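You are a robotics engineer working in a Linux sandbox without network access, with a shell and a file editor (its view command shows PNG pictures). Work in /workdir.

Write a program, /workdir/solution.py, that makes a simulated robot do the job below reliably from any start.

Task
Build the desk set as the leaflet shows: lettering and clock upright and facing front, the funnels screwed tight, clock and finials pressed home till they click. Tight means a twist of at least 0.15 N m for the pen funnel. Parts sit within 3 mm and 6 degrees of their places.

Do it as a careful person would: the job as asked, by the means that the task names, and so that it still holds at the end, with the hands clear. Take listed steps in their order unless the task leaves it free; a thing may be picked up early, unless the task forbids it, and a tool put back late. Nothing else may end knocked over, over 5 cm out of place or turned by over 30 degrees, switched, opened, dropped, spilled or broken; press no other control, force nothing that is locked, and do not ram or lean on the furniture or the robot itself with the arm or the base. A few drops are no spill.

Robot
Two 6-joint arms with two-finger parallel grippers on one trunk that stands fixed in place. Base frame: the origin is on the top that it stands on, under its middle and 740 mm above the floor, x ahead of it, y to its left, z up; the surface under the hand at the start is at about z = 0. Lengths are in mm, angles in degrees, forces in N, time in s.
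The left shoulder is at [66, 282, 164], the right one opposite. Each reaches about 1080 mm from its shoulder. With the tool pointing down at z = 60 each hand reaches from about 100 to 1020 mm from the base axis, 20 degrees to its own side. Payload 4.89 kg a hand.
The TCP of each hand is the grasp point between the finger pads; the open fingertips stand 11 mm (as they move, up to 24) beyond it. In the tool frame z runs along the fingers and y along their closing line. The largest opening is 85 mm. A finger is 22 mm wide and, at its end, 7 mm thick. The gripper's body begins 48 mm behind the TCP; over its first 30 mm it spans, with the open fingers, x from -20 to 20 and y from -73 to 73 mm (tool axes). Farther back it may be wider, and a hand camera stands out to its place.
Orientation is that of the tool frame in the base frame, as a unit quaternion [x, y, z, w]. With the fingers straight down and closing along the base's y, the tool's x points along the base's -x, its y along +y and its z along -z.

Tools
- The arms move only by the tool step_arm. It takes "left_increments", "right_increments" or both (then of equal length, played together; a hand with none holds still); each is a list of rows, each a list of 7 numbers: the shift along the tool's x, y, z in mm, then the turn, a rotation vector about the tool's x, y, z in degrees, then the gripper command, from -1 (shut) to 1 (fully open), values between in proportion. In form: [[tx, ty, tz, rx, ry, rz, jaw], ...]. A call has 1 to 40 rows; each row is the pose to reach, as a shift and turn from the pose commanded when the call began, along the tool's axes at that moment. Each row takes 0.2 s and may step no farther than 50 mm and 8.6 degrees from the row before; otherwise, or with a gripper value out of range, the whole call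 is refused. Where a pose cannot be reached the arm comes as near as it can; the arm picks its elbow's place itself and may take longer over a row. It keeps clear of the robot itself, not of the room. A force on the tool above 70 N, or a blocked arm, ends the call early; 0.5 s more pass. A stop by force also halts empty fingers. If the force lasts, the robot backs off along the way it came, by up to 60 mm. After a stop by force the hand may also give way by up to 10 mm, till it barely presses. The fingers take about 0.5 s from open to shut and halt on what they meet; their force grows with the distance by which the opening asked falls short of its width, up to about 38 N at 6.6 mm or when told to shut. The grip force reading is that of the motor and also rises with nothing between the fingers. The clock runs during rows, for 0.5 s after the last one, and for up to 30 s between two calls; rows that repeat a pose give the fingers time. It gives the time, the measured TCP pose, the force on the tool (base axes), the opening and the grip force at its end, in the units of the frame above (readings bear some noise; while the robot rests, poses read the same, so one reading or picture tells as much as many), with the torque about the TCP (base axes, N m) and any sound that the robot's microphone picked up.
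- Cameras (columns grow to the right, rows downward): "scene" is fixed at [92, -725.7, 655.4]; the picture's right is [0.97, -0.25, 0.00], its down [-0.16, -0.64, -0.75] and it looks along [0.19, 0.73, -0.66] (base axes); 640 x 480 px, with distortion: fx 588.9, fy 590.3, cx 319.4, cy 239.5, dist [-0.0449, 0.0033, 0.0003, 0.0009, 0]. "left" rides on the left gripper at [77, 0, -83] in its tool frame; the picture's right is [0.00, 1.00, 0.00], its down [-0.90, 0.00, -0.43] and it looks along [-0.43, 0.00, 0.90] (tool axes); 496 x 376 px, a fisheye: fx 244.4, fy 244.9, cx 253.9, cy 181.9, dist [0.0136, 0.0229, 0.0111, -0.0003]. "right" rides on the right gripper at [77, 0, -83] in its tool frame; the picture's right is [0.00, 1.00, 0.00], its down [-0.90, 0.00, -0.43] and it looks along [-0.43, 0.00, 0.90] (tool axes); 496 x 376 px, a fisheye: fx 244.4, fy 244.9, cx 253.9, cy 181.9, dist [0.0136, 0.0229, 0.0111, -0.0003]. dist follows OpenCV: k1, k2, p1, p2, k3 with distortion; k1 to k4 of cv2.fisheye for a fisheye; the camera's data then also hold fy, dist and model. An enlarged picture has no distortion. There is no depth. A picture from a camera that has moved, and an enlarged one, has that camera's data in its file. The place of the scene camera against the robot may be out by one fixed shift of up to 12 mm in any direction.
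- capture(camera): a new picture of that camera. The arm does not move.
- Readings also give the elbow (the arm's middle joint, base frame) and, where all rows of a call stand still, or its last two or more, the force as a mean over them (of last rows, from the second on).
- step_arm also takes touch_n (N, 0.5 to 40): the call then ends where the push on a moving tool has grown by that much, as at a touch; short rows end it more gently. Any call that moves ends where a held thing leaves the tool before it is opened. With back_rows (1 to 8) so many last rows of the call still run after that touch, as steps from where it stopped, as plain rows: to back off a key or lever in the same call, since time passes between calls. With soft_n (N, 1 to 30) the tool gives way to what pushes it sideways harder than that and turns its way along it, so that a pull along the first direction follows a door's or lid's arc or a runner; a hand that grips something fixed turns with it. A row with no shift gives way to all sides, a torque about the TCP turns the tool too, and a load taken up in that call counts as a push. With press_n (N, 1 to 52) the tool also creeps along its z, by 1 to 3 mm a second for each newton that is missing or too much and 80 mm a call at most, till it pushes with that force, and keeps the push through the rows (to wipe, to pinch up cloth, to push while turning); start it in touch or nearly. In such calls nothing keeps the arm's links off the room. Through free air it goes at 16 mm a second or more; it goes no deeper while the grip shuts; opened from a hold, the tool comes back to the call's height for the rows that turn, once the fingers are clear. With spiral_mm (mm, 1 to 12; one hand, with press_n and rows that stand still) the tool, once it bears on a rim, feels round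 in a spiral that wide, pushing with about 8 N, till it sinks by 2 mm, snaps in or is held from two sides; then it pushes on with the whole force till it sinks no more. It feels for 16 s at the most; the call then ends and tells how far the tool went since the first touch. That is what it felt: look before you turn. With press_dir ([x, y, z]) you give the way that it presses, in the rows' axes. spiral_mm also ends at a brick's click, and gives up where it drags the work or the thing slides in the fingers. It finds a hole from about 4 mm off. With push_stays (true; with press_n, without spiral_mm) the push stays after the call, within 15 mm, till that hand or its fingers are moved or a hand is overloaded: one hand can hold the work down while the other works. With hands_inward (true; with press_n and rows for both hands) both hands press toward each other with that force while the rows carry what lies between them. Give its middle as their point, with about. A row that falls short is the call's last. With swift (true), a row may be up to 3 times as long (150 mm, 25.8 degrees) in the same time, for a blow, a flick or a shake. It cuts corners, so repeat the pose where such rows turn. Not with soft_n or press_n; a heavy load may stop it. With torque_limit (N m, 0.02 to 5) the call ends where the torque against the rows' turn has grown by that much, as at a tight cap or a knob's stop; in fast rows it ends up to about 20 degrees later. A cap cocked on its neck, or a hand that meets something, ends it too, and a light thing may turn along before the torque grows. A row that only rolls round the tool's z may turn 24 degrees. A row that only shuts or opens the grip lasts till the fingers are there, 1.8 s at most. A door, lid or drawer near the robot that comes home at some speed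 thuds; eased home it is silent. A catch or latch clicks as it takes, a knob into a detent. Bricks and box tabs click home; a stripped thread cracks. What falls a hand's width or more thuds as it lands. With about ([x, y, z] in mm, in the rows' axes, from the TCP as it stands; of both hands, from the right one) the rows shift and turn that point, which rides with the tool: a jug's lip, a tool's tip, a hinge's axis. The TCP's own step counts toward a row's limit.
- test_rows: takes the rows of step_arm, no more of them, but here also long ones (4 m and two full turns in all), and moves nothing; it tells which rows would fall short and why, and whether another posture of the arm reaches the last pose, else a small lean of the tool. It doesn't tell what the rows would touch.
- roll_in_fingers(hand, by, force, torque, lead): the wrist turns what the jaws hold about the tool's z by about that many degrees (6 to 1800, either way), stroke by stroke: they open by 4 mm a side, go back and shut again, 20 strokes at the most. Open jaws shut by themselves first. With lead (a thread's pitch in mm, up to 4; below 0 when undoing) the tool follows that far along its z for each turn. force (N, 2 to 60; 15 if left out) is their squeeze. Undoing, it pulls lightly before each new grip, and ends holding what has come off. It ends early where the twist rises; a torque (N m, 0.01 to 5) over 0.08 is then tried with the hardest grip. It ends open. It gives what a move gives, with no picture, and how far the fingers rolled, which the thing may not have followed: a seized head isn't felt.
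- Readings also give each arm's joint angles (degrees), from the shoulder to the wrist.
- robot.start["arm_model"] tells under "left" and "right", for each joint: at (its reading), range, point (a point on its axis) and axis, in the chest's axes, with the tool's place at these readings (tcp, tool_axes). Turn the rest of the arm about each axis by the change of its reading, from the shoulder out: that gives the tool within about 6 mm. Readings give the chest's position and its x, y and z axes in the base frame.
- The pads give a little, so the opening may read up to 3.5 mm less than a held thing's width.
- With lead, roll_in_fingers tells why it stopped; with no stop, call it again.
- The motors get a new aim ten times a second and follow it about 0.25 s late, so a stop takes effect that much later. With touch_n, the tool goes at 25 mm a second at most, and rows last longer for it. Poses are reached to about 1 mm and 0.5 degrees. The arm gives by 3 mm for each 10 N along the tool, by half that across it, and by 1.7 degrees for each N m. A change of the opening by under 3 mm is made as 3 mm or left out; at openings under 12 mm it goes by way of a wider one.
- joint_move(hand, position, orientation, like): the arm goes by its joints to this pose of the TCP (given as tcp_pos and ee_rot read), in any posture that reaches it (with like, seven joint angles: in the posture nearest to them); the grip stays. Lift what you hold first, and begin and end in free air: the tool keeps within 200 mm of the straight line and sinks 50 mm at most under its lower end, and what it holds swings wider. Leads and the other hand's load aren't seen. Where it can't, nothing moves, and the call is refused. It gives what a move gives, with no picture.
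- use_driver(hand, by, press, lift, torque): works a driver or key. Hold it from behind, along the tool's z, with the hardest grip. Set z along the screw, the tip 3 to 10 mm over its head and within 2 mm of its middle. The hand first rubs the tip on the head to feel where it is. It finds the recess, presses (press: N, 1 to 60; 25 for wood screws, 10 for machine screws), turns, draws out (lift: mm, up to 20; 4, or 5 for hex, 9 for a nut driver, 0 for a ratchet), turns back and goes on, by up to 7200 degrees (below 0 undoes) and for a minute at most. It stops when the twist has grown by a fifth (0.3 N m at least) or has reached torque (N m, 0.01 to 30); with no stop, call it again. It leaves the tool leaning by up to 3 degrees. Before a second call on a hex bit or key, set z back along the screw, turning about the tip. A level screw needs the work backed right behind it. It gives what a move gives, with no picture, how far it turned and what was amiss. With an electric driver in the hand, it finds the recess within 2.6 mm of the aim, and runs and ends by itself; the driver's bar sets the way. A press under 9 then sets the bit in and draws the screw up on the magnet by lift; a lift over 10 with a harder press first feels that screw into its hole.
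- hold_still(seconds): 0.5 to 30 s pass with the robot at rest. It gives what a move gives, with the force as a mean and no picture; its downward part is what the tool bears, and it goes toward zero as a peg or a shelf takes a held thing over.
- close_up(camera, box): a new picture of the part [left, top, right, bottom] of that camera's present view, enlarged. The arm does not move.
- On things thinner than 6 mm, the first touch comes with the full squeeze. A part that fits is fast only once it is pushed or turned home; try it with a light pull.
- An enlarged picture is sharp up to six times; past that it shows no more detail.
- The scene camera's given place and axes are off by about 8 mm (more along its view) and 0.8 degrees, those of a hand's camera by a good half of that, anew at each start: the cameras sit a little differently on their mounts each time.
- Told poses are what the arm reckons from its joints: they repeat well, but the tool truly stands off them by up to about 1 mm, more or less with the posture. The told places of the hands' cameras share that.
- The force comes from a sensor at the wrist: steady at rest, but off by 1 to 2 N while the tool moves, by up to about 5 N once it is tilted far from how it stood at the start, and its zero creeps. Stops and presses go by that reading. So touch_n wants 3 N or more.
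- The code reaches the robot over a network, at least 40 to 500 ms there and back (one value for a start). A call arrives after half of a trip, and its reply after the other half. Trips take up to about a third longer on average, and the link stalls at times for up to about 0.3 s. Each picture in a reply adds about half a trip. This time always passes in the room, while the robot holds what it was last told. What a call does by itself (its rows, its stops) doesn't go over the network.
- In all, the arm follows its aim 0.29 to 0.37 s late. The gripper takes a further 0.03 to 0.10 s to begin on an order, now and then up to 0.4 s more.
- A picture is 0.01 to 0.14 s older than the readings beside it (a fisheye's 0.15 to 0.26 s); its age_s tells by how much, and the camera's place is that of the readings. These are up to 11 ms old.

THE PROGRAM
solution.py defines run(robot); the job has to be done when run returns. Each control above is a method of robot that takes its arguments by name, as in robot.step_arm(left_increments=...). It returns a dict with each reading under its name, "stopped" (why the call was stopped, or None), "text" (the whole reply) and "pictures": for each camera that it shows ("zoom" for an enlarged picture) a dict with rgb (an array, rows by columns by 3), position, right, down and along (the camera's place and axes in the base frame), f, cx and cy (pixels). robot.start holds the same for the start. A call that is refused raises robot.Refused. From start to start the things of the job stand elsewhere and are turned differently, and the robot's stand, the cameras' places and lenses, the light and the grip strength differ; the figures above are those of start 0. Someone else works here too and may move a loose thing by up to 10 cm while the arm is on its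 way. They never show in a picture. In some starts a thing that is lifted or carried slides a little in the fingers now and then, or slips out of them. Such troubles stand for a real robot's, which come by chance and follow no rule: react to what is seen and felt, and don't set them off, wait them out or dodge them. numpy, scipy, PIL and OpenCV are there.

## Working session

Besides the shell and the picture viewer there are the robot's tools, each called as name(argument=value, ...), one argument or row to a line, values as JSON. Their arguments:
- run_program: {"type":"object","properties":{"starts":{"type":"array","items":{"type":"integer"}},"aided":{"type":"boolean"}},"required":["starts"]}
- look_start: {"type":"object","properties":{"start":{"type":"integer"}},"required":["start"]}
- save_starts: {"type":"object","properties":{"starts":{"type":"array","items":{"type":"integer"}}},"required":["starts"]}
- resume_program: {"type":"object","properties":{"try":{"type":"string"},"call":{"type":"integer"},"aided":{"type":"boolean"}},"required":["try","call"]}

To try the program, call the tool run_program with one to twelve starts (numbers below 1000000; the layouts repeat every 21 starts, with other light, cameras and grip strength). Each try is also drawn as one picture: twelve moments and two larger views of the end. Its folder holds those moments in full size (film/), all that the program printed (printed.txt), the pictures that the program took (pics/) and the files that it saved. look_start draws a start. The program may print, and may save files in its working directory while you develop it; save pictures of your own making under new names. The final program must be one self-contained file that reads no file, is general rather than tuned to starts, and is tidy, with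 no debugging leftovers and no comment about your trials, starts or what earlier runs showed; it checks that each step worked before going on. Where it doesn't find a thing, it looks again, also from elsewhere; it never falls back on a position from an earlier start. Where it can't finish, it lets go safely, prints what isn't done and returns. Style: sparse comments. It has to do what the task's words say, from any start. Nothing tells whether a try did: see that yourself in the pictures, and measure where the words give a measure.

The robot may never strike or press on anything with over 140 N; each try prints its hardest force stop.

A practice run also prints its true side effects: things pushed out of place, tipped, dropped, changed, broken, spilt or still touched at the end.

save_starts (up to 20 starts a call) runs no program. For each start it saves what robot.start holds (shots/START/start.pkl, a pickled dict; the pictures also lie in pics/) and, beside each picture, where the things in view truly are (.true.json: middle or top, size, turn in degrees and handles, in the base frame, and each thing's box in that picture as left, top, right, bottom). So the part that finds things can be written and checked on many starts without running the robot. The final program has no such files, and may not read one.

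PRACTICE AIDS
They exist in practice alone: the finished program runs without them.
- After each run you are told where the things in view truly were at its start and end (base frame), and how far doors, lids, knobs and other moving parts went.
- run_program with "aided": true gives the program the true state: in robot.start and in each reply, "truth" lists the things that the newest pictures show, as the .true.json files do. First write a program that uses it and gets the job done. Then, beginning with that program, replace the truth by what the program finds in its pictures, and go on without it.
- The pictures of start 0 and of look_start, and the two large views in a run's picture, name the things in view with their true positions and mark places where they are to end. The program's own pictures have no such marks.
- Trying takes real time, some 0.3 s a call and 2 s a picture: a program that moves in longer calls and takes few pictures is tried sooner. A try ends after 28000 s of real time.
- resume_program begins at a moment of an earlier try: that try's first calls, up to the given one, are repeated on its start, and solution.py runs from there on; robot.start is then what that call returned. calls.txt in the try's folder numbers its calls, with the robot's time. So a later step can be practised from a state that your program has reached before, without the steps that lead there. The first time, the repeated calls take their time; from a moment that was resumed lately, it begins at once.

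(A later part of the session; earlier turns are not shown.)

run_program(
  starts=[5,4,6,7,9,10,11,12],
)

```text
start 5: the program ran to its end; ended at 1205 s after 479 calls; force stops 0; side effects: none; picture: runs/029_start5/film.png
truly, at the start (base frame, mm): marble base middle [215.0, -80.0, 20.0], turned -91.0 degrees; brass rosette middle [81.0, -107.0, 5.0], turned 173.0 degrees; desk pen middle [345.0, 190.0, 81.0], turned -85.0 degrees; slotted pillar middle [195.0, 180.0, 51.0], turned -85.0 degrees; brass rosette middle [-26.0, -202.0, 5.0], turned 178.0 degrees; desk pen middle [351.0, 136.0, 81.0], turned -85.0 degrees; slotted pillar middle [200.0, 124.0, 51.0], turned -175.0 degrees; engraved sign middle [272.0, 158.0, 41.0], turned -85.0 degrees; clock case middle [362.0, -31.0, 11.0], turned 151.0 degrees; pen funnel middle [304.0, -288.0, 42.0], turned -73.0 degrees; ball finial middle [170.0, -328.0, 25.0], turned -73.0 degrees; pen funnel middle [320.0, -341.0, 42.0], turned -73.0 degrees; ball finial middle [171.0, -383.0, 19.0], turned -172.0 degrees; clock insert middle [182.0, 301.0, 9.0], turned -132.0 degrees; desk set leaflet middle [565.0, -18.0, 133.0], turned -87.0 degrees; pen barrel middle [349.0, -519.0, 49.0], turned -90.0 degrees
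truly, at the end (base frame, mm): marble base middle [214.0, -80.0, 20.0], turned -90.0 degrees; brass rosette middle [232.0, 8.0, 27.0], turned -165.0 degrees; desk pen middle [233.0, -169.0, 122.0], turned -135.0 degrees; slotted pillar middle [180.0, -126.0, 39.0], turned 89.0 degrees; brass rosette middle [231.0, -168.0, 27.0], turned 173.0 degrees; desk pen middle [231.0, 6.0, 122.0], turned -106.0 degrees; slotted pillar middle [180.0, -34.0, 39.0], turned -92.0 degrees; engraved sign middle [180.0, -79.0, 43.0], turned -90.0 degrees; clock case middle [240.0, -80.0, 56.0], turned -90.0 degrees; pen funnel middle [232.0, 8.0, 61.0], turned -89.0 degrees; ball finial middle [180.0, -34.0, 75.0], turned -66.0 degrees; pen funnel middle [231.0, -168.0, 61.0], turned -102.0 degrees; ball finial middle [180.0, -126.0, 75.0], turned -111.0 degrees; clock insert middle [228.0, -80.0, 72.0], turned -90.0 degrees; pen barrel middle [269.0, -519.0, 49.0], turned -90.0 degrees; pen barrel middle [309.0, -519.0, 49.0], turned -90.0 degrees
 [0.75] [ 0.07  0.28 -0.06]
1141   at [344.8  189.62  80.72] axis [ 0.   -0.03  1.  ] yaw -85.5 share 0.77 False
1141 pen left cost 6 tilt 0 to place
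1148   pre-grasp [0.12 0.23 0.   0.05 0.01 0.35] share 0.95
1154   feel None left 0.08 off [-0.53  0.22 -0.09  0.12  0.04 -0.11] F [1.2 0.5 1.1] 
1156   width 8.7 43.4 F [1.1 0.  1.3]
1159 ckpt 457 held pen
1163   base [-0.69 -0.1  -0.05  0.    0.   -0.05] share 0.97
1163   host [ 0.05  0.06 -0.08  0.11 -0.12  0.04] share 1.00
1165   load [ 0.3  -0.26  1.5  -0.02  0.83  0.01] share 0.87 8.7
1165   base [ 0.11 -0.12 -0.    0.   -0.    0.  ] share 1.00
1165   host [ 0.05 -0.01  0.03  0.27  0.25 -0.01] share 0.91
1168   above [ 0.35 -0.09 -0.42 -0.54 -0.12  0.14]
1169   above [-0.43  0.55 -0.21  0.2   0.18  0.24]
1174   slid None False short 0.21 [-0.78  0.34 -0.2   0.66  0.25 -0.23] F [ 2.4  0.3 11.3] 
1179   verify pen [-0.41  0.53 -0.78 -1.64  1.   -0.02] share 0.72 cover 0.03
1191   base [ 0.42  3.06 -0.07 -0.   -0.   -0.12] share 0.63
1191   verify clock case [-0.08 -0.11 -0.95  1.38 -0.21  0.16] share 0.83 cover 0.73
1191   verify clock [-0.07 -0.55  0.27 -1.88  0.06 -0.02] share 0.58 cover 0.35
1191   verify pillar [-0.42 -0.54 -0.27  1.5  -1.17  0.23] share 0.17 cover None
1194   base [-0.51 -1.9  -0.16 -0.   -0.01 -0.02] share 0.60
1194   verify pillar [-0.04  0.07  0.36 -0.6  -0.27 -0.01] share 0.52 cover 0.39
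1194   verify pillar [-0.06  0.06 -0.01 -0.24 -0.24  0.  ] share 0.08 cover None
1197   base [-0.21  0.09 -0.13 -0.01  0.01 -0.02] share 0.60
1197   verify pillar [-0.    0.05 -0.45 -0.17  0.2   0.05] share 0.54 cover 0.36
1197   verify sign [ 0.04 -0.69 -1.2   0.05 -0.17  0.75] share 0.70 cover -0.02
1197   verify finial [ 0.07 -0.81 -2.26 -0.02  0.78 -0.27] share 0.83 cover 0.88
1197   verify finial [-0.57  0.34  0.34 -0.4  -0.53 -0.22] share 0.83 cover 0.69
1197   verify rosette [-0.35 -0.36 -0.5   0.06 -0.07  0.  ] share 0.33 cover 0.64
1200   base [ 0.27 -0.82  0.38 -0.    0.   -0.05] share 0.88
1200   verify rosette [-0.73 -0.16 -0.03 -0.13 -0.14 -0.22] share 0.95 cover 0.76
1200   verify rosette [ 0.26 -0.04  0.59  0.07  0.15 -0.06] share 0.42 cover 0.82
1200   verify funnel [ 0.01  0.15 -0.6  -1.13 -0.67  0.11] share 0.87 cover 0.16
1200   verify funnel [ 0.2   0.2  -0.19 -1.04  0.66  0.21] share 0.82 cover 0.22
1200   verify pen [ 0.15 -0.31 -1.    0.72  2.12  0.06] share 0.92 cover 0.32
1200   verify pen [-0.11  0.01  0.07 -1.43  0.26  0.01] share 0.96 cover 0.53
The desk set is built.

start 4: the program ran to its end; ended at 648 s after 367 calls; force stops 0; side effects: none; picture: runs/029_start4/film.png
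truly, at the start (base frame, mm): marble base middle [243.0, -14.0, 20.0], turned -128.0 degrees; desk pen middle [371.0, 260.0, 81.0], turned -80.0 degrees; slotted pillar middle [223.0, 237.0, 51.0], turned -80.0 degrees; brass rosette middle [477.0, -343.0, 5.0], turned 139.0 degrees; desk pen middle [382.0, 207.0, 81.0], turned -80.0 degrees; slotted pillar middle [232.0, 181.0, 51.0], turned -170.0 degrees; engraved sign middle [301.0, 222.0, 41.0], turned -80.0 degrees; clock case middle [431.0, -72.0, 11.0], turned 176.0 degrees; pen funnel middle [377.0, -190.0, 42.0], turned -88.0 degrees; ball finial middle [237.0, -195.0, 25.0], turned -88.0 degrees; pen funnel middle [361.0, -234.0, 23.0], turned 49.0 degrees; ball finial middle [239.0, -251.0, 25.0], turned -88.0 degrees; clock insert middle [447.0, 35.0, 9.0], turned -77.0 degrees; pen barrel middle [399.0, -469.0, 49.0], turned -90.0 degrees; desk set leaflet middle [596.0, -33.0, 133.0], turned -90.0 degrees; pen barrel middle [359.0, -469.0, 49.0], turned -90.0 degrees
truly, at the end (base frame, mm): marble base middle [243.0, -14.0, 20.0], turned -128.0 degrees; brass rosette middle [71.0, -213.0, 5.0], turned 20.0 degrees; desk pen middle [371.0, 260.0, 81.0], turned -80.0 degrees; slotted pillar middle [221.0, 71.0, 7.0], turned -125.0 degrees; brass rosette middle [477.0, -343.0, 5.0], turned 139.0 degrees; desk pen middle [382.0, 207.0, 81.0], turned -80.0 degrees; slotted pillar middle [244.0, 43.0, 39.0], turned -128.0 degrees; engraved sign middle [227.0, -10.0, 23.0], turned -116.0 degrees; clock case middle [263.0, -30.0, 56.0], turned -128.0 degrees; pen funnel middle [377.0, -190.0, 42.0], turned -88.0 degrees; ball finial middle [244.0, 43.0, 75.0], turned -76.0 degrees; pen funnel middle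 [361.0, -234.0, 23.0], turned 15.0 degrees; ball finial middle [128.0, 91.0, 7.0], turned -31.0 degrees; clock insert middle [253.0, -23.0, 72.0], turned -128.0 degrees; desk set rack middle [301.0, 222.0, 18.0], turned -81.0 degrees
e 0.70
 572   host [-0.06  0.1  -0.06 -0.05 -0.03  0.34] share 0.86
 574   above [ 0.24 -0.18 -0.27  0.06  0.08 -0.11]
 576   above [ 0.06  0.51  0.22  0.06  0.08 -0.11]
 578   slid None False short -0.22 [-0.71 -0.24  0.2   0.02 -0.28 -0.22] F [0.6 1.  9.6] 
 580   press 20 None [-1.12 -0.62  0.99  0.26 -0.34 -0.1 ] [ 0.9  1.9 18.4] 
 583   press 30 None [-1.72 -1.25  5.68  0.26 -0.34 -0.1 ] [ 2.4  4.3 29.2] 
 585   press 40 None [-2.09 -1.4   5.67  0.44 -0.07  0.01] [-1.   5.6 40.2] 
Trying again: the finial did not click.
 589 ckpt 340 finial
 589 ckpt 340 held finial
 591   base [ 0.17  0.04  0.06  0.   -0.    0.07] share 0.82
 591   host [ 0.01  0.    0.06 -0.56  0.29 -0.31] share 0.76
 593   load [  0.33  -0.03  -5.21  -2.62 -18.48  -0.93] share 0.49 15.1
Trying again: the finial slid in the fingers.
 594 ckpt 345 finial
 594 ckpt 345 held finial
 598   base [ 0.21 -0.3   0.1   0.    0.    0.02] share 0.86
 598   host [ 0.24 -0.17 -0.02 -0.07  0.1   0.1 ] share 0.91
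 600   load [ 0.87  0.28  0.35  2.96 -4.91  1.45] share 0.52 15.1
 600   base [-0.12  0.21  0.02  0.01  0.    0.01] share 0.88
 600   host [ 0.06  0.13 -0.08  0.21 -0.37  0.11] share 0.73
 602   above [ 0.24  0.48 -0.   -0.01  0.19 -0.03]
 603   above [-0.72 -0.35 -0.02 -0.01  0.19 -0.03]
 606   slid None False short 3.51 [ 0.93 -0.13 -3.43  0.25  0.65 -0.04] F [ 0.9 -1.2  8.9] 
 608   slid None False short 3.51 [ 1.02 -0.17 -3.4   0.41  0.62 -0.  ] F [ 0.5 -1.1  8.8] 
 625     reply the left tool went since the first touch [-0.9, -3.0, -1.4]
 625   slid None True short 2.21 [ 3.46 -0.35 -0.84  0.59  0.62 -0.81] F [ 1.4 -1.8  9.1] 
 627   press 20 None [ 3.48 -0.7  -0.72  0.27  0.99  0.16] [ 0.  -0.2 19.8] 
 630   press 30 None [ 3.8  -1.75 -0.37  0.27  1.13  0.33] [-2.   1.2 30.8] 
 632   press 40 None [ 2.83 -1.53  0.4   0.05  1.26  0.28] [-4.1  2.5 39.2] 
Trying again: the finial did not click.
 635 ckpt 359 finial
 635 ckpt 359 held finial
 637   base [ 0.1   0.08 -0.33  0.02  0.01 -0.07] share 0.98
 637   host [-0.02 -0.01  0.   -0.52 -0.52  0.18] share 0.02
Trying again: the seat of the finial is not where it was.
 642     reply left hand out of reach, approached as far as the arm can row 3 (row 3: the arm would meet the robot's body; short by 5.0 mm and 0.0 degrees)
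 642     balk left [33.2, -25.5, 158.8, 141.7, 67.0, 112.4] [60.3, -37.7, 99.8, 61.8, 90.1, 0.6] 15.1 10.8 gap 322.4 (np.int64(63), np.int64(67)) trunk 60.0
Not done: finial, rosette, rosette, funnel, funnel, pen, pen.

start 6: the program ran to its end; ended at 568 s after 303 calls; force stops 0; side effects: none; picture: runs/029_start6/film.png
truly, at the start (base frame, mm): marble base middle [275.0, -20.0, 20.0], turned -90.0 degrees; brass rosette middle [155.0, -130.0, 5.0], turned 92.0 degrees; desk pen middle [401.0, 274.0, 81.0], turned -73.0 degrees; slotted pillar middle [257.0, 233.0, 51.0], turned -73.0 degrees; brass rosette middle [392.0, -376.0, 5.0], turned 126.0 degrees; desk pen middle [418.0, 223.0, 81.0], turned -73.0 degrees; slotted pillar middle [273.0, 179.0, 51.0], turned -163.0 degrees; engraved sign middle [336.0, 227.0, 41.0], turned -73.0 degrees; clock case middle [420.0, -10.0, 11.0], turned 101.0 degrees; pen funnel middle [418.0, -219.0, 42.0], turned -86.0 degrees; ball finial middle [294.0, -235.0, 20.0], turned 37.0 degrees; pen funnel middle [422.0, -275.0, 42.0], turned -86.0 degrees; ball finial middle [282.0, -284.0, 25.0], turned -86.0 degrees; clock insert middle [139.0, -38.0, 9.0], turned 92.0 degrees; desk set leaflet middle [613.0, -106.0, 133.0], turned -86.0 degrees; desk set rack middle [336.0, 227.0, 18.0], turned -73.0 degrees
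truly, at the end (base frame, mm): marble base middle [275.0, -20.0, 20.0], turned -90.0 degrees; brass rosette middle [155.0, -130.0, 5.0], turned 92.0 degrees; desk pen middle [401.0, 274.0, 81.0], turned -73.0 degrees; slotted pillar middle [257.0, 233.0, 51.0], turned -73.0 degrees; brass rosette middle [392.0, -376.0, 5.0], turned 126.0 degrees; desk pen middle [418.0, 223.0, 81.0], turned -73.0 degrees; slotted pillar middle [273.0, 179.0, 51.0], turned -163.0 degrees; engraved sign middle [336.0, 227.0, 41.0], turned -73.0 degrees; clock case middle [416.0, 75.0, 44.0], turned 39.0 degrees; pen funnel middle [418.0, -219.0, 42.0], turned -86.0 degrees; ball finial middle [294.0, -235.0, 20.0], turned 37.0 degrees; pen funnel middle [422.0, -275.0, 42.0], turned -86.0 degrees; ball finial middle [282.0, -284.0, 25.0], turned -86.0 degrees; clock insert middle [139.0, -38.0, 9.0], turned 92.0 degrees; pen barrel middle [279.0, -469.0, 49.0], turned -90.0 degrees; pen barrel middle [239.0, -469.0, 49.0], turned -90.0 degrees
way to take the clock case.
 439 found [('base', 276, -21, 19), ('rack', 336, 226, 18), ('sign', 336, 226, 41), ('pillar', 256, 231, 51), ('pillar', 272, 178, 51), ('pen', 400, 272, 81), ('pen', 417, 222, 81), ('board', 351, -252, 6), ("neighbour's work", 304, -476, 18), ("neighbour's work", 320, 664, 18), ('leaflet', 550, -238, 42), ('clock case', 416, 74, 42), ('rosette', 393, -378, 4), ('finial', 282, -285, 24), ('rosette', 156, -131, 4), ('finial', 294, -236, 18), ('clock', 139, -39, 10), ('funnel', 419, -219, 42), ('funnel', 423, -275, 42)] missing []
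 439 ckpt 237 clock case
 463   examined clock case left [1.0] [-0.71 -0.01  0.38]
 463   marks [ 0.    1.5   0.   -1.04]
 463   at [415.37  73.75  43.27] axis [ 0. -0. -1.] yaw 39.4 share 0.96 True
Trying again: there is no way to take the clock case.
 489 found [('base', 276, -21, 19), ('rack', 337, 226, 18), ('sign', 337, 226, 41), ('pillar', 256, 231, 51), ('pillar', 272, 178, 51), ('pen', 399, 272, 81), ('pen', 418, 222, 81), ('board', 351, -252, 6), ("neighbour's work", 304, -476, 18), ("neighbour's work", 324, 664, 18), ('leaflet', 550, -238, 42), ('clock case', 416, 73, 43), ('rosette', 393, -378, 4), ('finial', 282, -285, 24), ('finial', 294, -236, 19), ('rosette', 156, -131, 5), ('clock', 140, -39, 10), ('funnel', 419, -219, 42), ('funnel', 423, -275, 42)] missing []
 489 ckpt 267 clock case
 513   examined clock case left [0.99] [-0.49  0.26  0.15]
 513   marks [ 0.    1.5   0.   -1.03]
 513   at [415.48  73.77  43.28] axis [ 0. -0. -1.] yaw 39.4 share 0.96 True
Trying again: there is no way to take the clock case.
 539 found [('base', 276, -21, 20), ('rack', 336, 226, 18), ('sign', 336, 226, 41), ('pillar', 256, 231, 51), ('pillar', 272, 178, 51), ('pen', 399, 272, 81), ('pen', 417, 222, 81), ('board', 351, -252, 6), ("neighbour's work", 304, -476, 18), ("neighbour's work", 320, 664, 18), ('leaflet', 550, -238, 42), ('clock case', 416, 74, 42), ('rosette', 393, -378, 4), ('finial', 282, -285, 24), ('finial', 294, -236, 19), ('rosette', 156, -131, 5), ('clock', 140, -39, 10), ('funnel', 419, -219, 42), ('funnel', 423, -275, 42)] missing []
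 539 ckpt 297 clock case
 563   examined clock case left [1.0] [-0.54  0.08  0.19]
 563   marks [ 0.   1.5  0.  -1.1]
 563   at [415.29  73.89  43.25] axis [ 0. -0. -1.] yaw 39.3 share 0.94 True
Trying again: there is no way to take the clock case.
Not done: clock case, clock, pillar, pillar, sign, finial, finial, rosette, rosette, funnel, funnel, pen, pen.

start 7: the program ran to its end; ended at 1088 s after 449 calls; force stops 0; side effects: none; picture: runs/029_start7/film.png
truly, at the start (base frame, mm): marble base middle [227.0, -90.0, 20.0], turned -90.0 degrees; brass rosette middle [115.0, -100.0, 5.0], turned 110.0 degrees; desk pen middle [255.0, 218.0, 81.0], turned -68.0 degrees; slotted pillar middle [115.0, 164.0, 51.0], turned -68.0 degrees; brass rosette middle [153.0, -367.0, 5.0], turned -88.0 degrees; desk pen middle [277.0, 168.0, 81.0], turned -68.0 degrees; slotted pillar middle [136.0, 112.0, 51.0], turned -158.0 degrees; engraved sign middle [195.0, 166.0, 41.0], turned -68.0 degrees; clock case middle [385.0, -118.0, 11.0], turned 26.0 degrees; pen funnel middle [370.0, -282.0, 42.0], turned -87.0 degrees; ball finial middle [231.0, -291.0, 25.0], turned -87.0 degrees; pen funnel middle [374.0, -338.0, 42.0], turned -87.0 degrees; ball finial middle [226.0, -363.0, 19.0], turned -172.0 degrees; clock insert middle [370.0, 26.0, 9.0], turned 120.0 degrees; pen barrel middle [349.0, -519.0, 49.0], turned -90.0 degrees; pen refill middle [350.0, -572.0, 55.0], turned -90.0 degrees
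truly, at the end (base frame, mm): marble base middle [227.0, -90.0, 20.0], turned -90.0 degrees; brass rosette middle [244.0, -2.0, 27.0], turned 124.0 degrees; desk pen middle [255.0, 218.0, 81.0], turned -68.0 degrees; slotted pillar middle [194.0, -136.0, 39.0], turned 90.0 degrees; brass rosette middle [153.0, -370.0, 5.0], turned -95.0 degrees; desk pen middle [277.0, 169.0, 81.0], turned -68.0 degrees; slotted pillar middle [193.0, -44.0, 39.0], turned -89.0 degrees; engraved sign middle [194.0, -90.0, 43.0], turned -90.0 degrees; clock case middle [253.0, -90.0, 56.0], turned -90.0 degrees; pen funnel middle [370.0, -282.0, 42.0], turned -87.0 degrees; ball finial middle [194.0, -136.0, 75.0], turned -95.0 degrees; pen funnel middle [374.0, -338.0, 42.0], turned -87.0 degrees; ball finial middle [193.0, -44.0, 75.0], turned 81.0 degrees; clock insert middle [241.0, -90.0, 72.0], turned -90.0 degrees; pen barrel middle [189.0, -519.0, 49.0], turned -90.0 degrees; trim board middle [302.0, -314.0, 11.0], turned -87.0 degrees
   not taken None 31.9
Trying again: the rosette did not come with the fingers.
 965 ckpt 413 rosette
1001   examined rosette right [0.98] [-0.67  0.72 -0.2 ]
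1001   at [ 152.8  -368.08    4.61] axis [ 0. -0.  1.] yaw -12.7 share 0.97 True
1001 rosette right cost 117 tilt 42 to [ 364. -160.    0.]
1008   pre-grasp [-0.04 -0.09 -0.02 -0.18  0.18  0.87] share 0.98
1013   feel None left 0.09 off [ 0.62  0.18 -0.1   0.23  0.01 -0.04] F [-0.4  0.5  1.8] snap
1015   width 31.9 31.9 F [1.4 0.4 5.3]
1016     reply right hand out of reach, approached as far as the arm can row 3 (row 3: the arm would meet the robot's body; short by 4.0 mm and 0.0 degrees)
1016     balk right [-0.2, -11.0, 152.3, 102.8, 108.8, 158.0] [-19.6, -37.8, 99.8, 61.7, 90.1, 0.4] 31.9 48.1 gap 358.0 (np.int64(21), np.int64(21)) trunk 60.0
1016   not taken None 31.9
Trying again: the rosette did not come with the fingers.
1020 ckpt 429 rosette
1057   examined rosette right [0.97] [-0.22 -2.41 -0.46]
1057   at [ 152.65 -370.49    4.33] axis [0. 0. 1.] yaw -13.4 share 0.97 True
1057 rosette left cost 69 tilt 30 to [ 494. -368.    0.]
1076   pre-grasp [-0.03 -0.27  0.06  0.01 -0.04  0.01] share 0.97
1080   feel None left 0.31 off [ 0.12 -0.18 -0.31  0.04 -0.3   0.01] F [-0.3  0.9  0.7] 
1082   width 31.9 31.7 F [-0.8  1.   3.7]
1083     reply left hand out of reach, approached as far as the arm can row 2 (row 2: the arm would meet the robot's body; short by 6.0 mm and 0.0 degrees)
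1083     balk left [64.2, 48.5, 73.4, 122.2, 59.8, -89.0] [19.7, -37.8, 99.8, 61.7, 89.8, -0.4] 31.9 84.7 gap 15.1 (np.int64(71), np.int64(0)) trunk 60.0
1083   not taken None 31.9
1086     reply left hand out of reach, approached as far as the arm can row 1 (row 1: the arm would meet the robot's body; short by 13.0 mm and 0.0 degrees)
1086     balk left [64.2, 48.5, 73.4, 122.2, 59.8, -89.0] [19.7, -37.8, 99.8, 61.7, 89.8, -0.4] 48.1 84.7 gap 18.0 (np.int64(71), np.int64(0)) trunk 60.0
Trying again: the rosette did not come with the fingers.
1088     reply left hand out of reach, approached as far as the arm can row 1 (row 1: the arm would meet the robot's body; short by 40.0 mm and 0.0 degrees)
1088     balk left [64.2, 48.5, 73.4, 122.2, 59.8, -89.0] [19.7, -37.8, 99.8, 61.7, 89.8, -0.4] 48.1 84.7 gap 18.0 (np.int64(71), np.int64(0)) trunk 60.0
The left hand could not withdraw: the left hand was stopped on its way: left hand out of reach, approached as far as the arm can.
Not done: rosette, funnel, funnel, pen, pen.

start 9: the program ran to its end; ended at 592 s after 311 calls; force stops 0; side effects: none; picture: runs/029_start9/film.png
truly, at the start (base frame, mm): marble base middle [293.0, 10.0, 20.0], turned -86.0 degrees; brass rosette middle [406.0, -114.0, 5.0], turned -29.0 degrees; desk pen middle [340.0, 287.0, 81.0], turned -76.0 degrees; slotted pillar middle [194.0, 252.0, 51.0], turned -76.0 degrees; brass rosette middle [128.0, -51.0, 5.0], turned 174.0 degrees; desk pen middle [355.0, 235.0, 81.0], turned -76.0 degrees; slotted pillar middle [208.0, 198.0, 51.0], turned -166.0 degrees; engraved sign middle [274.0, 243.0, 41.0], turned -76.0 degrees; clock case middle [154.0, 40.0, 11.0], turned 15.0 degrees; pen funnel middle [346.0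, -196.0, 42.0], turned -103.0 degrees; ball finial middle [210.0, -164.0, 25.0], turned -103.0 degrees; pen funnel middle [318.0, -260.0, 23.0], turned -59.0 degrees; ball finial middle [197.0, -219.0, 25.0], turned -103.0 degrees; clock insert middle [420.0, -29.0, 9.0], turned 105.0 degrees; desk set leaflet middle [595.0, 43.0, 133.0], turned -83.0 degrees; pen barrel middle [399.0, -419.0, 49.0], turned -90.0 degrees
truly, at the end (base frame, mm): marble base middle [293.0, 10.0, 20.0], turned -86.0 degrees; brass rosette middle [406.0, -114.0, 5.0], turned -29.0 degrees; desk pen middle [340.0, 287.0, 81.0], turned -76.0 degrees; slotted pillar middle [194.0, 252.0, 51.0], turned -76.0 degrees; brass rosette middle [128.0, -51.0, 5.0], turned 174.0 degrees; desk pen middle [355.0, 235.0, 81.0], turned -76.0 degrees; slotted pillar middle [208.0, 198.0, 51.0], turned -166.0 degrees; engraved sign middle [274.0, 243.0, 41.0], turned -76.0 degrees; clock case middle [312.0, -127.0, 30.0], turned -121.0 degrees; pen funnel middle [346.0, -196.0, 42.0], turned -103.0 degrees; ball finial middle [210.0, -164.0, 25.0], turned -103.0 degrees; pen funnel middle [309.0, -265.0, 23.0], turned -146.0 degrees; ball finial middle [197.0, -219.0, 25.0], turned -103.0 degrees; clock insert middle [266.0, -204.0, 21.0], turned -94.0 degrees; pen barrel middle [279.0, -419.0, 49.0], turned -90.0 degrees; pen barrel middle [319.0, -419.0, 49.0], turned -90.0 degrees
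et', 537, -89, 42), ('rosette', 128, -50, 4), ('finial', 197, -219, 23), ('rosette', 406, -114, 4), ('finial', 209, -165, 23), ('funnel', 345, -195, 42), ('funnel', 317, -259, 23)] missing []
 406 ckpt 227 clock
 406 ckpt 227 held clock
 436   base [ 0.95 -0.76  0.24  0.   -0.   -0.03] share 0.87
 436   host [-0.04  0.01 -0.04  0.05  0.15  0.41] share 0.08
Trying again: the seat of the clock is not where it was.
 459 found [('base', 293, 11, 20), ('clock', 196, -150, 316), ('rack', 274, 243, 18), ('sign', 274, 243, 41), ('pillar', 194, 253, 51), ('pillar', 208, 199, 51), ('pen', 340, 287, 81), ('pen', 355, 235, 81), ('board', 271, -207, 6), ("neighbour's work", 316, -428, 18), ('leaflet', 537, -89, 42), ('finial', 209, -164, 23), ('rosette', 128, -50, 4), ('rosette', 406, -113, 4), ('finial', 197, -219, 23), ('funnel', 345, -195, 42), ('funnel', 317, -259, 22)] missing []
 459 ckpt 257 clock
 459 ckpt 257 held clock
 487   base [ 1.2  -0.96  0.42  0.   -0.01 -0.05] share 0.87
 487   host [-0.   -0.03  0.06 -0.94  0.46  0.27] share 0.08
Trying again: the seat of the clock is not where it was.
 510 found [('base', 293, 10, 20), ('clock', 195, -150, 317), ('rack', 273, 243, 18), ('sign', 273, 243, 41), ('pillar', 194, 253, 51), ('pillar', 208, 199, 51), ('pen', 340, 287, 81), ('pen', 355, 235, 81), ('board', 271, -207, 6), ("neighbour's work", 316, -428, 18), ('leaflet', 537, -89, 42), ('finial', 209, -164, 23), ('rosette', 406, -114, 4), ('rosette', 128, -50, 4), ('finial', 197, -219, 23), ('funnel', 345, -195, 42), ('funnel', 317, -259, 23)] missing []
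 510 ckpt 287 clock
 510 ckpt 287 held clock
 539   base [ 0.95 -0.89  0.29  0.    0.    0.02] share 0.88
 539   host [-0.05  0.    0.03 -0.45  0.67 -0.02] share 0.11
Trying again: the seat of the clock is not where it was.
 544     reply heard thud
 559 found [('base', 294, 11, 20), ('clock', 195, -150, 317), ('rack', 273, 244, 18), ('sign', 273, 244, 41), ('pillar', 194, 253, 51), ('pillar', 207, 199, 51), ('pen', 339, 286, 81), ('pen', 354, 234, 81), ('board', 272, -206, 6), ("neighbour's work", 316, -420, 18), ('leaflet', 538, -86, 42), ('rosette', 129, -49, 4), ('finial', 198, -218, 24), ('finial', 210, -163, 24), ('rosette', 403, -108, 14), ('funnel', 347, -196, 41), ('funnel', 311, -270, 15)] missing []
 559 ckpt 304 clock
 559 ckpt 304 held clock
Trying again: the right hand finds no place to look from.
Not done: clock, pillar, pillar, sign, finial, finial, rosette, rosette, funnel, funnel, pen, pen.

start 10: the program ran to its end; ended at 1041 s after 448 calls; force stops 0; side effects: none; picture: runs/029_start10/film.png
truly, at the start (base frame, mm): marble base middle [217.0, -58.0, 20.0], turned -98.0 degrees; brass rosette middle [328.0, -125.0, 5.0], turned -180.0 degrees; desk pen middle [403.0, 231.0, 81.0], turned -74.0 degrees; slotted pillar middle [258.0, 193.0, 51.0], turned -74.0 degrees; brass rosette middle [478.0, -356.0, 5.0], turned 166.0 degrees; desk pen middle [419.0, 180.0, 81.0], turned -74.0 degrees; slotted pillar middle [273.0, 139.0, 51.0], turned -164.0 degrees; engraved sign middle [338.0, 186.0, 41.0], turned -74.0 degrees; clock case middle [411.0, -191.0, 11.0], turned 80.0 degrees; pen funnel middle [362.0, -288.0, 42.0], turned -77.0 degrees; ball finial middle [206.0, -312.0, 20.0], turned 145.0 degrees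; pen funnel middle [375.0, -342.0, 42.0], turned -77.0 degrees; ball finial middle [239.0, -375.0, 25.0], turned -77.0 degrees; clock insert middle [370.0, 16.0, 9.0], turned 96.0 degrees; desk set leaflet middle [616.0, -30.0, 133.0], turned -87.0 degrees; pen barrel middle [399.0, -519.0, 49.0], turned -90.0 degrees
truly, at the end (base frame, mm): marble base middle [216.0, -58.0, 20.0], turned -98.0 degrees; brass rosette middle [246.0, 27.0, 27.0], turned -156.0 degrees; desk pen middle [223.0, -147.0, 122.0], turned -129.0 degrees; slotted pillar middle [176.0, -99.0, 39.0], turned 83.0 degrees; brass rosette middle [222.0, -147.0, 27.0], turned -146.0 degrees; desk pen middle [246.0, 27.0, 122.0], turned -112.0 degrees; slotted pillar middle [189.0, -8.0, 39.0], turned -97.0 degrees; engraved sign middle [182.0, -54.0, 43.0], turned -98.0 degrees; clock case middle [242.0, -61.0, 56.0], turned -98.0 degrees; pen funnel middle [246.0, 26.0, 61.0], turned -58.0 degrees; ball finial middle [176.0, -99.0, 75.0], turned -16.0 degrees; pen funnel middle [222.0, -148.0, 61.0], turned -107.0 degrees; ball finial middle [189.0, -8.0, 75.0], turned -60.0 degrees; clock insert middle [230.0, -60.0, 72.0], turned -98.0 degrees; pen barrel middle [279.0, -519.0, 49.0], turned -90.0 degrees; pen barrel middle [239.0, -519.0, 49.0], turned -90.0 degrees
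t -0.28 off [-0.56  0.02  0.28  0.22  0.02  0.01] F [0.1 0.2 0.1] 
 990   width 8.8 31.0 F [0.1 0.2 0.4]
 993 ckpt 422 held pen
 999   base [-0.32 -0.32  0.04  0.    0.    0.11] share 0.98
 999   host [-0.09  0.06 -0.04  0.16  0.22 -0.02] share 1.00
1001   load [ 0.18  0.03 -0.66  0.62  0.1  -0.  ] share 0.88 8.8
1001   base [ 0.01 -0.21 -0.    0.    0.   -0.01] share 0.95
1001   host [-0.12  0.14  0.01  0.32  0.53 -0.02] share 0.87
1003   above [-0.02 -0.08 -0.42  0.32  0.11 -0.11]
1004   above [-0.4  -0.41 -0.33 -0.25 -0.04  0.4 ]
1010   slid None False short 1.92 [-0.79  0.41 -1.92 -0.09  0.16  0.4 ] F [0.5 0.4 9.2] 
1012   slid None False short 1.82 [-0.69  0.71 -1.81  0.01 -0.05  0.4 ] F [-0.4  0.8  9.4] 
1016   verify pen [-0.4   0.48 -0.52 -0.12 -0.54 -0.07] share 0.57 cover 0.45
1028   base [-0.18  2.56  0.05 -0.    0.   -0.17] share 0.77
1028   verify clock case [-0.13 -0.16 -0.33  1.47 -0.17 -0.23] share 0.84 cover 0.76
1028   verify clock [ 0.01 -0.53  0.29 -1.59  0.2   0.08] share 0.61 cover 0.36
1028   verify pillar [-0.33 -0.47 -0.17  1.15 -0.82  0.26] share 0.17 cover None
1030   base [-0.15 -0.93  0.09 -0.    0.01 -0.1 ] share 0.65
1030   verify pillar [ 0.24 -0.    0.01 -0.32  0.09  0.45] share 0.46 cover 0.36
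1030   verify pillar [-0.16  0.19 -0.05 -0.72 -0.6  -0.06] share 0.08 cover None
1032   base [ 0.3  -0.24 -0.18 -0.    0.    0.11] share 0.67
1032   verify pillar [ 0.04  0.02  0.25  0.07 -0.05 -0.15] share 0.48 cover 0.37
1032   verify sign [-0.   -0.32 -0.86 -1.7   0.17 -0.74] share 0.53 cover 0.0
1032   verify finial [-0.52 -0.86 -0.6   0.84 -0.39 -0.06] share 0.75 cover 0.74
1032   verify finial [-0.1   0.72 -1.16 -0.63 -0.13  0.03] share 0.75 cover 0.9
1032   verify rosette [-0.88 -0.56  0.53  0.22 -0.31  0.11] share 0.33 cover None
1035   base [-0.15 -0.72  0.39 -0.    0.01  0.04] share 0.82
1035   verify rosette [-0.88 -0.04  0.7  -0.03 -0.03 -0.44] share 1.00 cover 0.76
1035   verify rosette [-0.08  0.06  0.28 -0.05 -0.1   0.07] share 0.33 cover None
1037   base [-0.28 -0.19  0.5  -0.   -0.   -0.01] share 1.00
1037   verify rosette [-0.38  0.07  0.47  0.19  0.55 -0.24] share 0.86 cover 0.89
1037   verify funnel [ 0.02  0.13 -0.53 -1.22 -0.75  0.13] share 0.82 cover 0.16
1037   verify funnel [ 0.5  -0.04 -0.42 -0.83  0.77  0.14] share 0.81 cover 0.21
1037   verify pen [-0.16 -0.21  0.16  0.09  0.21 -0.19] share 0.89 cover 0.66
1037   verify pen [-0.42 -0.11 -0.88 -0.72 -0.68 -0.04] share 0.89 cover 0.39
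The desk set is built.

start 11: the program ran to its end; ended at 1401 s after 564 calls; force stops 0; side effects: none; picture: runs/029_start11/film.png
truly, at the start (base frame, mm): marble base middle [179.0, -93.0, 20.0], turned -92.0 degrees; brass rosette middle [350.0, -393.0, 5.0], turned 143.0 degrees; desk pen middle [325.0, 189.0, 81.0], turned -92.0 degrees; slotted pillar middle [175.0, 196.0, 51.0], turned -92.0 degrees; brass rosette middle [413.0, -82.0, 5.0], turned 108.0 degrees; desk pen middle [325.0, 135.0, 81.0], turned -92.0 degrees; slotted pillar middle [173.0, 140.0, 51.0], turned 178.0 degrees; engraved sign middle [249.0, 166.0, 41.0], turned -92.0 degrees; clock case middle [315.0, -101.0, 11.0], turned -27.0 degrees; pen funnel middle [447.0, -248.0, 23.0], turned -80.0 degrees; ball finial middle [294.0, -259.0, 25.0], turned -91.0 degrees; pen funnel middle [433.0, -318.0, 42.0], turned -91.0 degrees; ball finial middle [293.0, -315.0, 25.0], turned -91.0 degrees; clock insert middle [398.0, 17.0, 9.0], turned 108.0 degrees; desk set leaflet middle [561.0, 55.0, 133.0], turned -91.0 degrees; pen refill middle [400.0, -572.0, 55.0], turned -90.0 degrees
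truly, at the end (base frame, mm): marble base middle [178.0, -93.0, 20.0], turned -93.0 degrees; brass rosette middle [192.0, -181.0, 27.0], turned -167.0 degrees; desk pen middle [194.0, -181.0, 122.0], turned -139.0 degrees; slotted pillar middle [142.0, -137.0, 39.0], turned 87.0 degrees; brass rosette middle [200.0, -6.0, 27.0], turned 99.0 degrees; desk pen middle [200.0, -4.0, 122.0], turned -122.0 degrees; slotted pillar middle [146.0, -46.0, 39.0], turned -93.0 degrees; engraved sign middle [144.0, -92.0, 43.0], turned -93.0 degrees; clock case middle [204.0, -94.0, 56.0], turned -93.0 degrees; pen funnel middle [192.0, -182.0, 61.0], turned -19.0 degrees; ball finial middle [146.0, -46.0, 75.0], turned -98.0 degrees; pen funnel middle [200.0, -6.0, 61.0], turned -65.0 degrees; ball finial middle [142.0, -137.0, 75.0], turned -100.0 degrees; clock insert middle [193.0, -93.0, 72.0], turned -93.0 degrees; pen barrel middle [279.0, -519.0, 49.0], turned -90.0 degrees; pen barrel middle [239.0, -519.0, 49.0], turned -90.0 degrees
36  0.09] F [-0.8  0.2  0.4] 
1350   width 9.2 37.6 F [-0.5  0.5  0.5]
1354 ckpt 539 held pen
1357   base [-1.27 -0.03 -0.14  0.    0.    0.03] share 0.98
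1357   host [-0.    0.04 -0.05  0.07 -0.   -0.1 ] share 1.00
1359   load [ 0.24  0.61  0.15 -0.3   0.48  0.01] share 0.73 9.2
1359   base [-0.2   0.13 -0.08  0.    0.    0.01] share 0.79
1359   host [ 0.18  0.13  0.    0.18 -0.34 -0.21] share 0.93
1362   above [-0.43 -0.11  0.24 -0.09  0.42 -0.21]
1363   above [-0.31 -0.04  0.44  0.06 -0.17  0.27]
1368   slid None False short 1.06 [ 0.13  0.02 -1.06 -0.24 -0.54  0.21] F [-0.4 -1.5  7.3] 
1373   verify pen [ 0.14 -0.22 -0.01 -1.13 -0.94  0.03] share 0.60 cover 0.16
1383   base [ 0.35  1.22  0.13 -0.    0.   -0.12] share 0.85
1383   verify clock case [-0.08 -0.08 -0.31  1.   -0.29 -0.78] share 0.83 cover 0.77
1383   verify clock [-0.07 -0.36  0.27 -0.88 -0.06  0.06] share 0.45 cover 0.33
1383   verify pillar [-0.27 -0.47 -0.17  1.24 -0.72  0.37] share 0.17 cover None
1386   base [-0.59 -0.33  0.33  0.    0.01  0.03] share 0.64
1386   verify pillar [-0.03 -0.02  0.02  0.05 -0.11 -0.03] share 0.85 cover None
1386   verify pillar [0. 0. 0. 0. 0. 0.] share 0.00 cover None
1389   base [ 0.35  0.02  0.21  0.   -0.   -0.18] share 0.63
1389   verify pillar [ 0.21  0.12 -0.19 -0.31 -0.05 -0.55] share 0.57 cover 0.35
1389   verify sign [-0.15  0.08  0.06 -0.42  0.5   0.23] share 0.33 cover -0.03
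1391   base [ 0.05 -0.29  0.13 -0.02 -0.    0.06] share 0.95
1391   verify sign [ 0.03  0.55 -1.53  0.21 -0.21 -0.1 ] share 0.75 cover 0.41
1391   verify finial [-0.12 -1.06 -1.57 -0.55 -0.04 -0.15] share 0.75 cover 0.73
1391   verify finial [-0.71  1.06 -1.09 -0.89  0.36 -0.  ] share 0.77 cover 0.74
1391   verify rosette [-0.1  -0.02 -0.07 -0.07  0.09  0.13] share 0.25 cover None
1394   base [ 0.3  -1.45  0.53  0.    0.01 -0.11] share 0.79
1394   verify rosette [ 0.09  0.23  0.83  0.48 -0.01  0.31] share 0.83 cover 0.9
1394   verify rosette [-0.23  0.18  0.15 -0.14 -0.2   0.08] share 0.25 cover None
1397   base [-0.49  0.41  0.31 -0.    0.    0.14] share 0.98
1397   verify rosette [-0.26 -0.19 -0.08 -0.15  0.1  -0.55] share 1.00 cover 0.91
1397   verify funnel [-0.09 -0.02 -0.36 -1.08 -1.02  0.04] share 0.74 cover 0.14
1397   verify funnel [ 0.42 -0.11 -0.4  -1.    0.7  -0.06] share 0.73 cover 0.22
1397   verify pen [-0.13 -0.2  -0.    0.99 -1.36  0.01] share 0.88 cover 0.2
1397   verify pen [-0.22  0.1  -0.26 -0.36 -0.89  0.08] share 0.90 cover 0.43
The desk set is built.

start 12: the program ran to its end; ended at 844 s after 400 calls; force stops 0; side effects: none; picture: runs/029_start12/film.png
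truly, at the start (base frame, mm): marble base middle [290.0, -62.0, 20.0], turned 95.0 degrees; brass rosette middle [132.0, -289.0, 5.0], turned 156.0 degrees; desk pen middle [251.0, 184.0, 81.0], turned -107.0 degrees; slotted pillar middle [108.0, 231.0, 51.0], turned -107.0 degrees; brass rosette middle [257.0, -237.0, 17.0], turned 10.0 degrees; desk pen middle [237.0, 132.0, 81.0], turned -107.0 degrees; slotted pillar middle [92.0, 177.0, 51.0], turned 163.0 degrees; engraved sign middle [172.0, 182.0, 41.0], turned -107.0 degrees; clock case middle [87.0, -158.0, 11.0], turned -85.0 degrees; pen funnel middle [335.0, -236.0, 23.0], turned -51.0 degrees; ball finial middle [194.0, -257.0, 25.0], turned -90.0 degrees; pen funnel middle [334.0, -313.0, 42.0], turned -90.0 degrees; ball finial middle [185.0, -296.0, 19.0], turned -23.0 degrees; clock insert middle [370.0, -395.0, 9.0], turned 66.0 degrees; desk set leaflet middle [531.0, 44.0, 133.0], turned -82.0 degrees; desk set rack middle [172.0, 182.0, 18.0], turned -107.0 degrees
truly, at the end (base frame, mm): marble base middle [290.0, -62.0, 20.0], turned 95.0 degrees; brass rosette middle [132.0, -289.0, 5.0], turned 156.0 degrees; desk pen middle [251.0, 184.0, 81.0], turned -107.0 degrees; slotted pillar middle [108.0, 231.0, 51.0], turned -107.0 degrees; brass rosette middle [257.0, -237.0, 17.0], turned 10.0 degrees; desk pen middle [237.0, 132.0, 81.0], turned -107.0 degrees; slotted pillar middle [92.0, 177.0, 51.0], turned 163.0 degrees; engraved sign middle [172.0, 182.0, 41.0], turned -107.0 degrees; clock case middle [265.0, -64.0, 56.0], turned 95.0 degrees; pen funnel middle [335.0, -236.0, 23.0], turned -51.0 degrees; ball finial middle [194.0, -257.0, 25.0], turned -90.0 degrees; pen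 funnel middle [334.0, -313.0, 42.0], turned -90.0 degrees; ball finial middle [185.0, -296.0, 19.0], turned -23.0 degrees; clock insert middle [61.0, -114.0, 9.0], turned 96.0 degrees; trim board middle [264.0, -285.0, 11.0], turned -90.0 degrees
3138 1.3120920011604318
Trying again: the clock did not click.
 696 ckpt 334 clock
 696 ckpt 334 held clock
 710   base [-0.14 -0.45 -0.21 -0.01 -0.    0.06] share 0.76
 710   host [-0.09  0.16 -0.15  0.22  0.04 -0.42] share 0.82
 712   load [ 0.39 -0.01 -0.39  0.14 -1.21 -0.03] share 0.80 44.8
 712   base [ 0.16  0.21  0.59 -0.02  0.   -0.  ] share 0.84
 712   host [-0.03  0.13 -0.04  0.5  -0.11 -0.55] share 0.81
 725   above [ 0.13 -0.15  0.4   0.02 -0.44  0.34]
 726   above [-0.1   0.35 -0.44 -0.19  0.29 -0.18]
 732   squeeze short 0.88 3.429770748528837 3.6955311274950997 
 734   squeeze short 0.69 6.8097351648430955 7.5571255647571896 
 736   squeeze short 0.29 11.227753526144998 12.141249438211139 
 737   squeeze short 0.53 15.03124057582341 16.368259121253708 
 739   squeeze short 0.30 18.353055402168938 18.892835013085502 
 741   squeeze short 0.30 22.206306581676873 23.227758415926328 
 742   squeeze short 0.24 26.566217555395106 27.99458991227052 
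 744   squeeze short 0.03 30.33650038359713 31.357952217846577 
 746   squeeze short -0.00 33.95723760800025 34.505360476670965 
 747   squeeze short 0.12 37.005033202395474 38.43340555927088 
 753   eased short 0.41 0.8304431559901175 1.0214518342494534
Trying again: the clock did not click.
 758 ckpt 363 clock
 758 ckpt 363 held clock
 774   base [-0.29 -0.44 -0.37 -0.01 -0.   -0.05] share 0.81
 774   host [-0.24  0.2  -0.15  0.15 -0.   -0.61] share 0.83
 776   load [ 0.12  0.02 -0.26  0.04 -1.22 -0.  ] share 0.82 44.8
 776   base [ 0.09  0.26  0.32 -0.02 -0.    0.01] share 0.89
 776   host [-0.3   0.15 -0.03  0.31  0.04 -0.6 ] share 0.81
 789   above [-0.4  -0.34 -0.37  0.03  0.21  0.12]
 790   above [ 0.4   0.26 -0.22 -0.19 -0.14 -0.54]
 797   squeeze short 1.57 4.243933179073141 4.535554378653654 
 798   squeeze short 1.19 7.208167163692612 7.947663896126458 
 800   squeeze short 0.57 12.249277424421841 12.240884067224886 
 802   squeeze short 0.71 15.620493307066308 16.866619072732163 
 804   squeeze short 0.92 20.338555241740075 21.974876191037026 
 805   squeeze short 0.92 23.62691070357144 25.346092073681493 
 807   squeeze short 0.48 26.924732673756193 27.70512304101838 
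 808   squeeze short 0.50 31.964769783328997 33.46787016863111 
 810   squeeze short 0.59 36.034588763578974 36.948199694835985 
 816   eased short 0.90 0.8968242168630997 0.764676804024707
Trying again: the clock did not click.
Not done: clock, pillar, pillar, sign, finial, finial, rosette, rosette, funnel, funnel, pen, pen.
```

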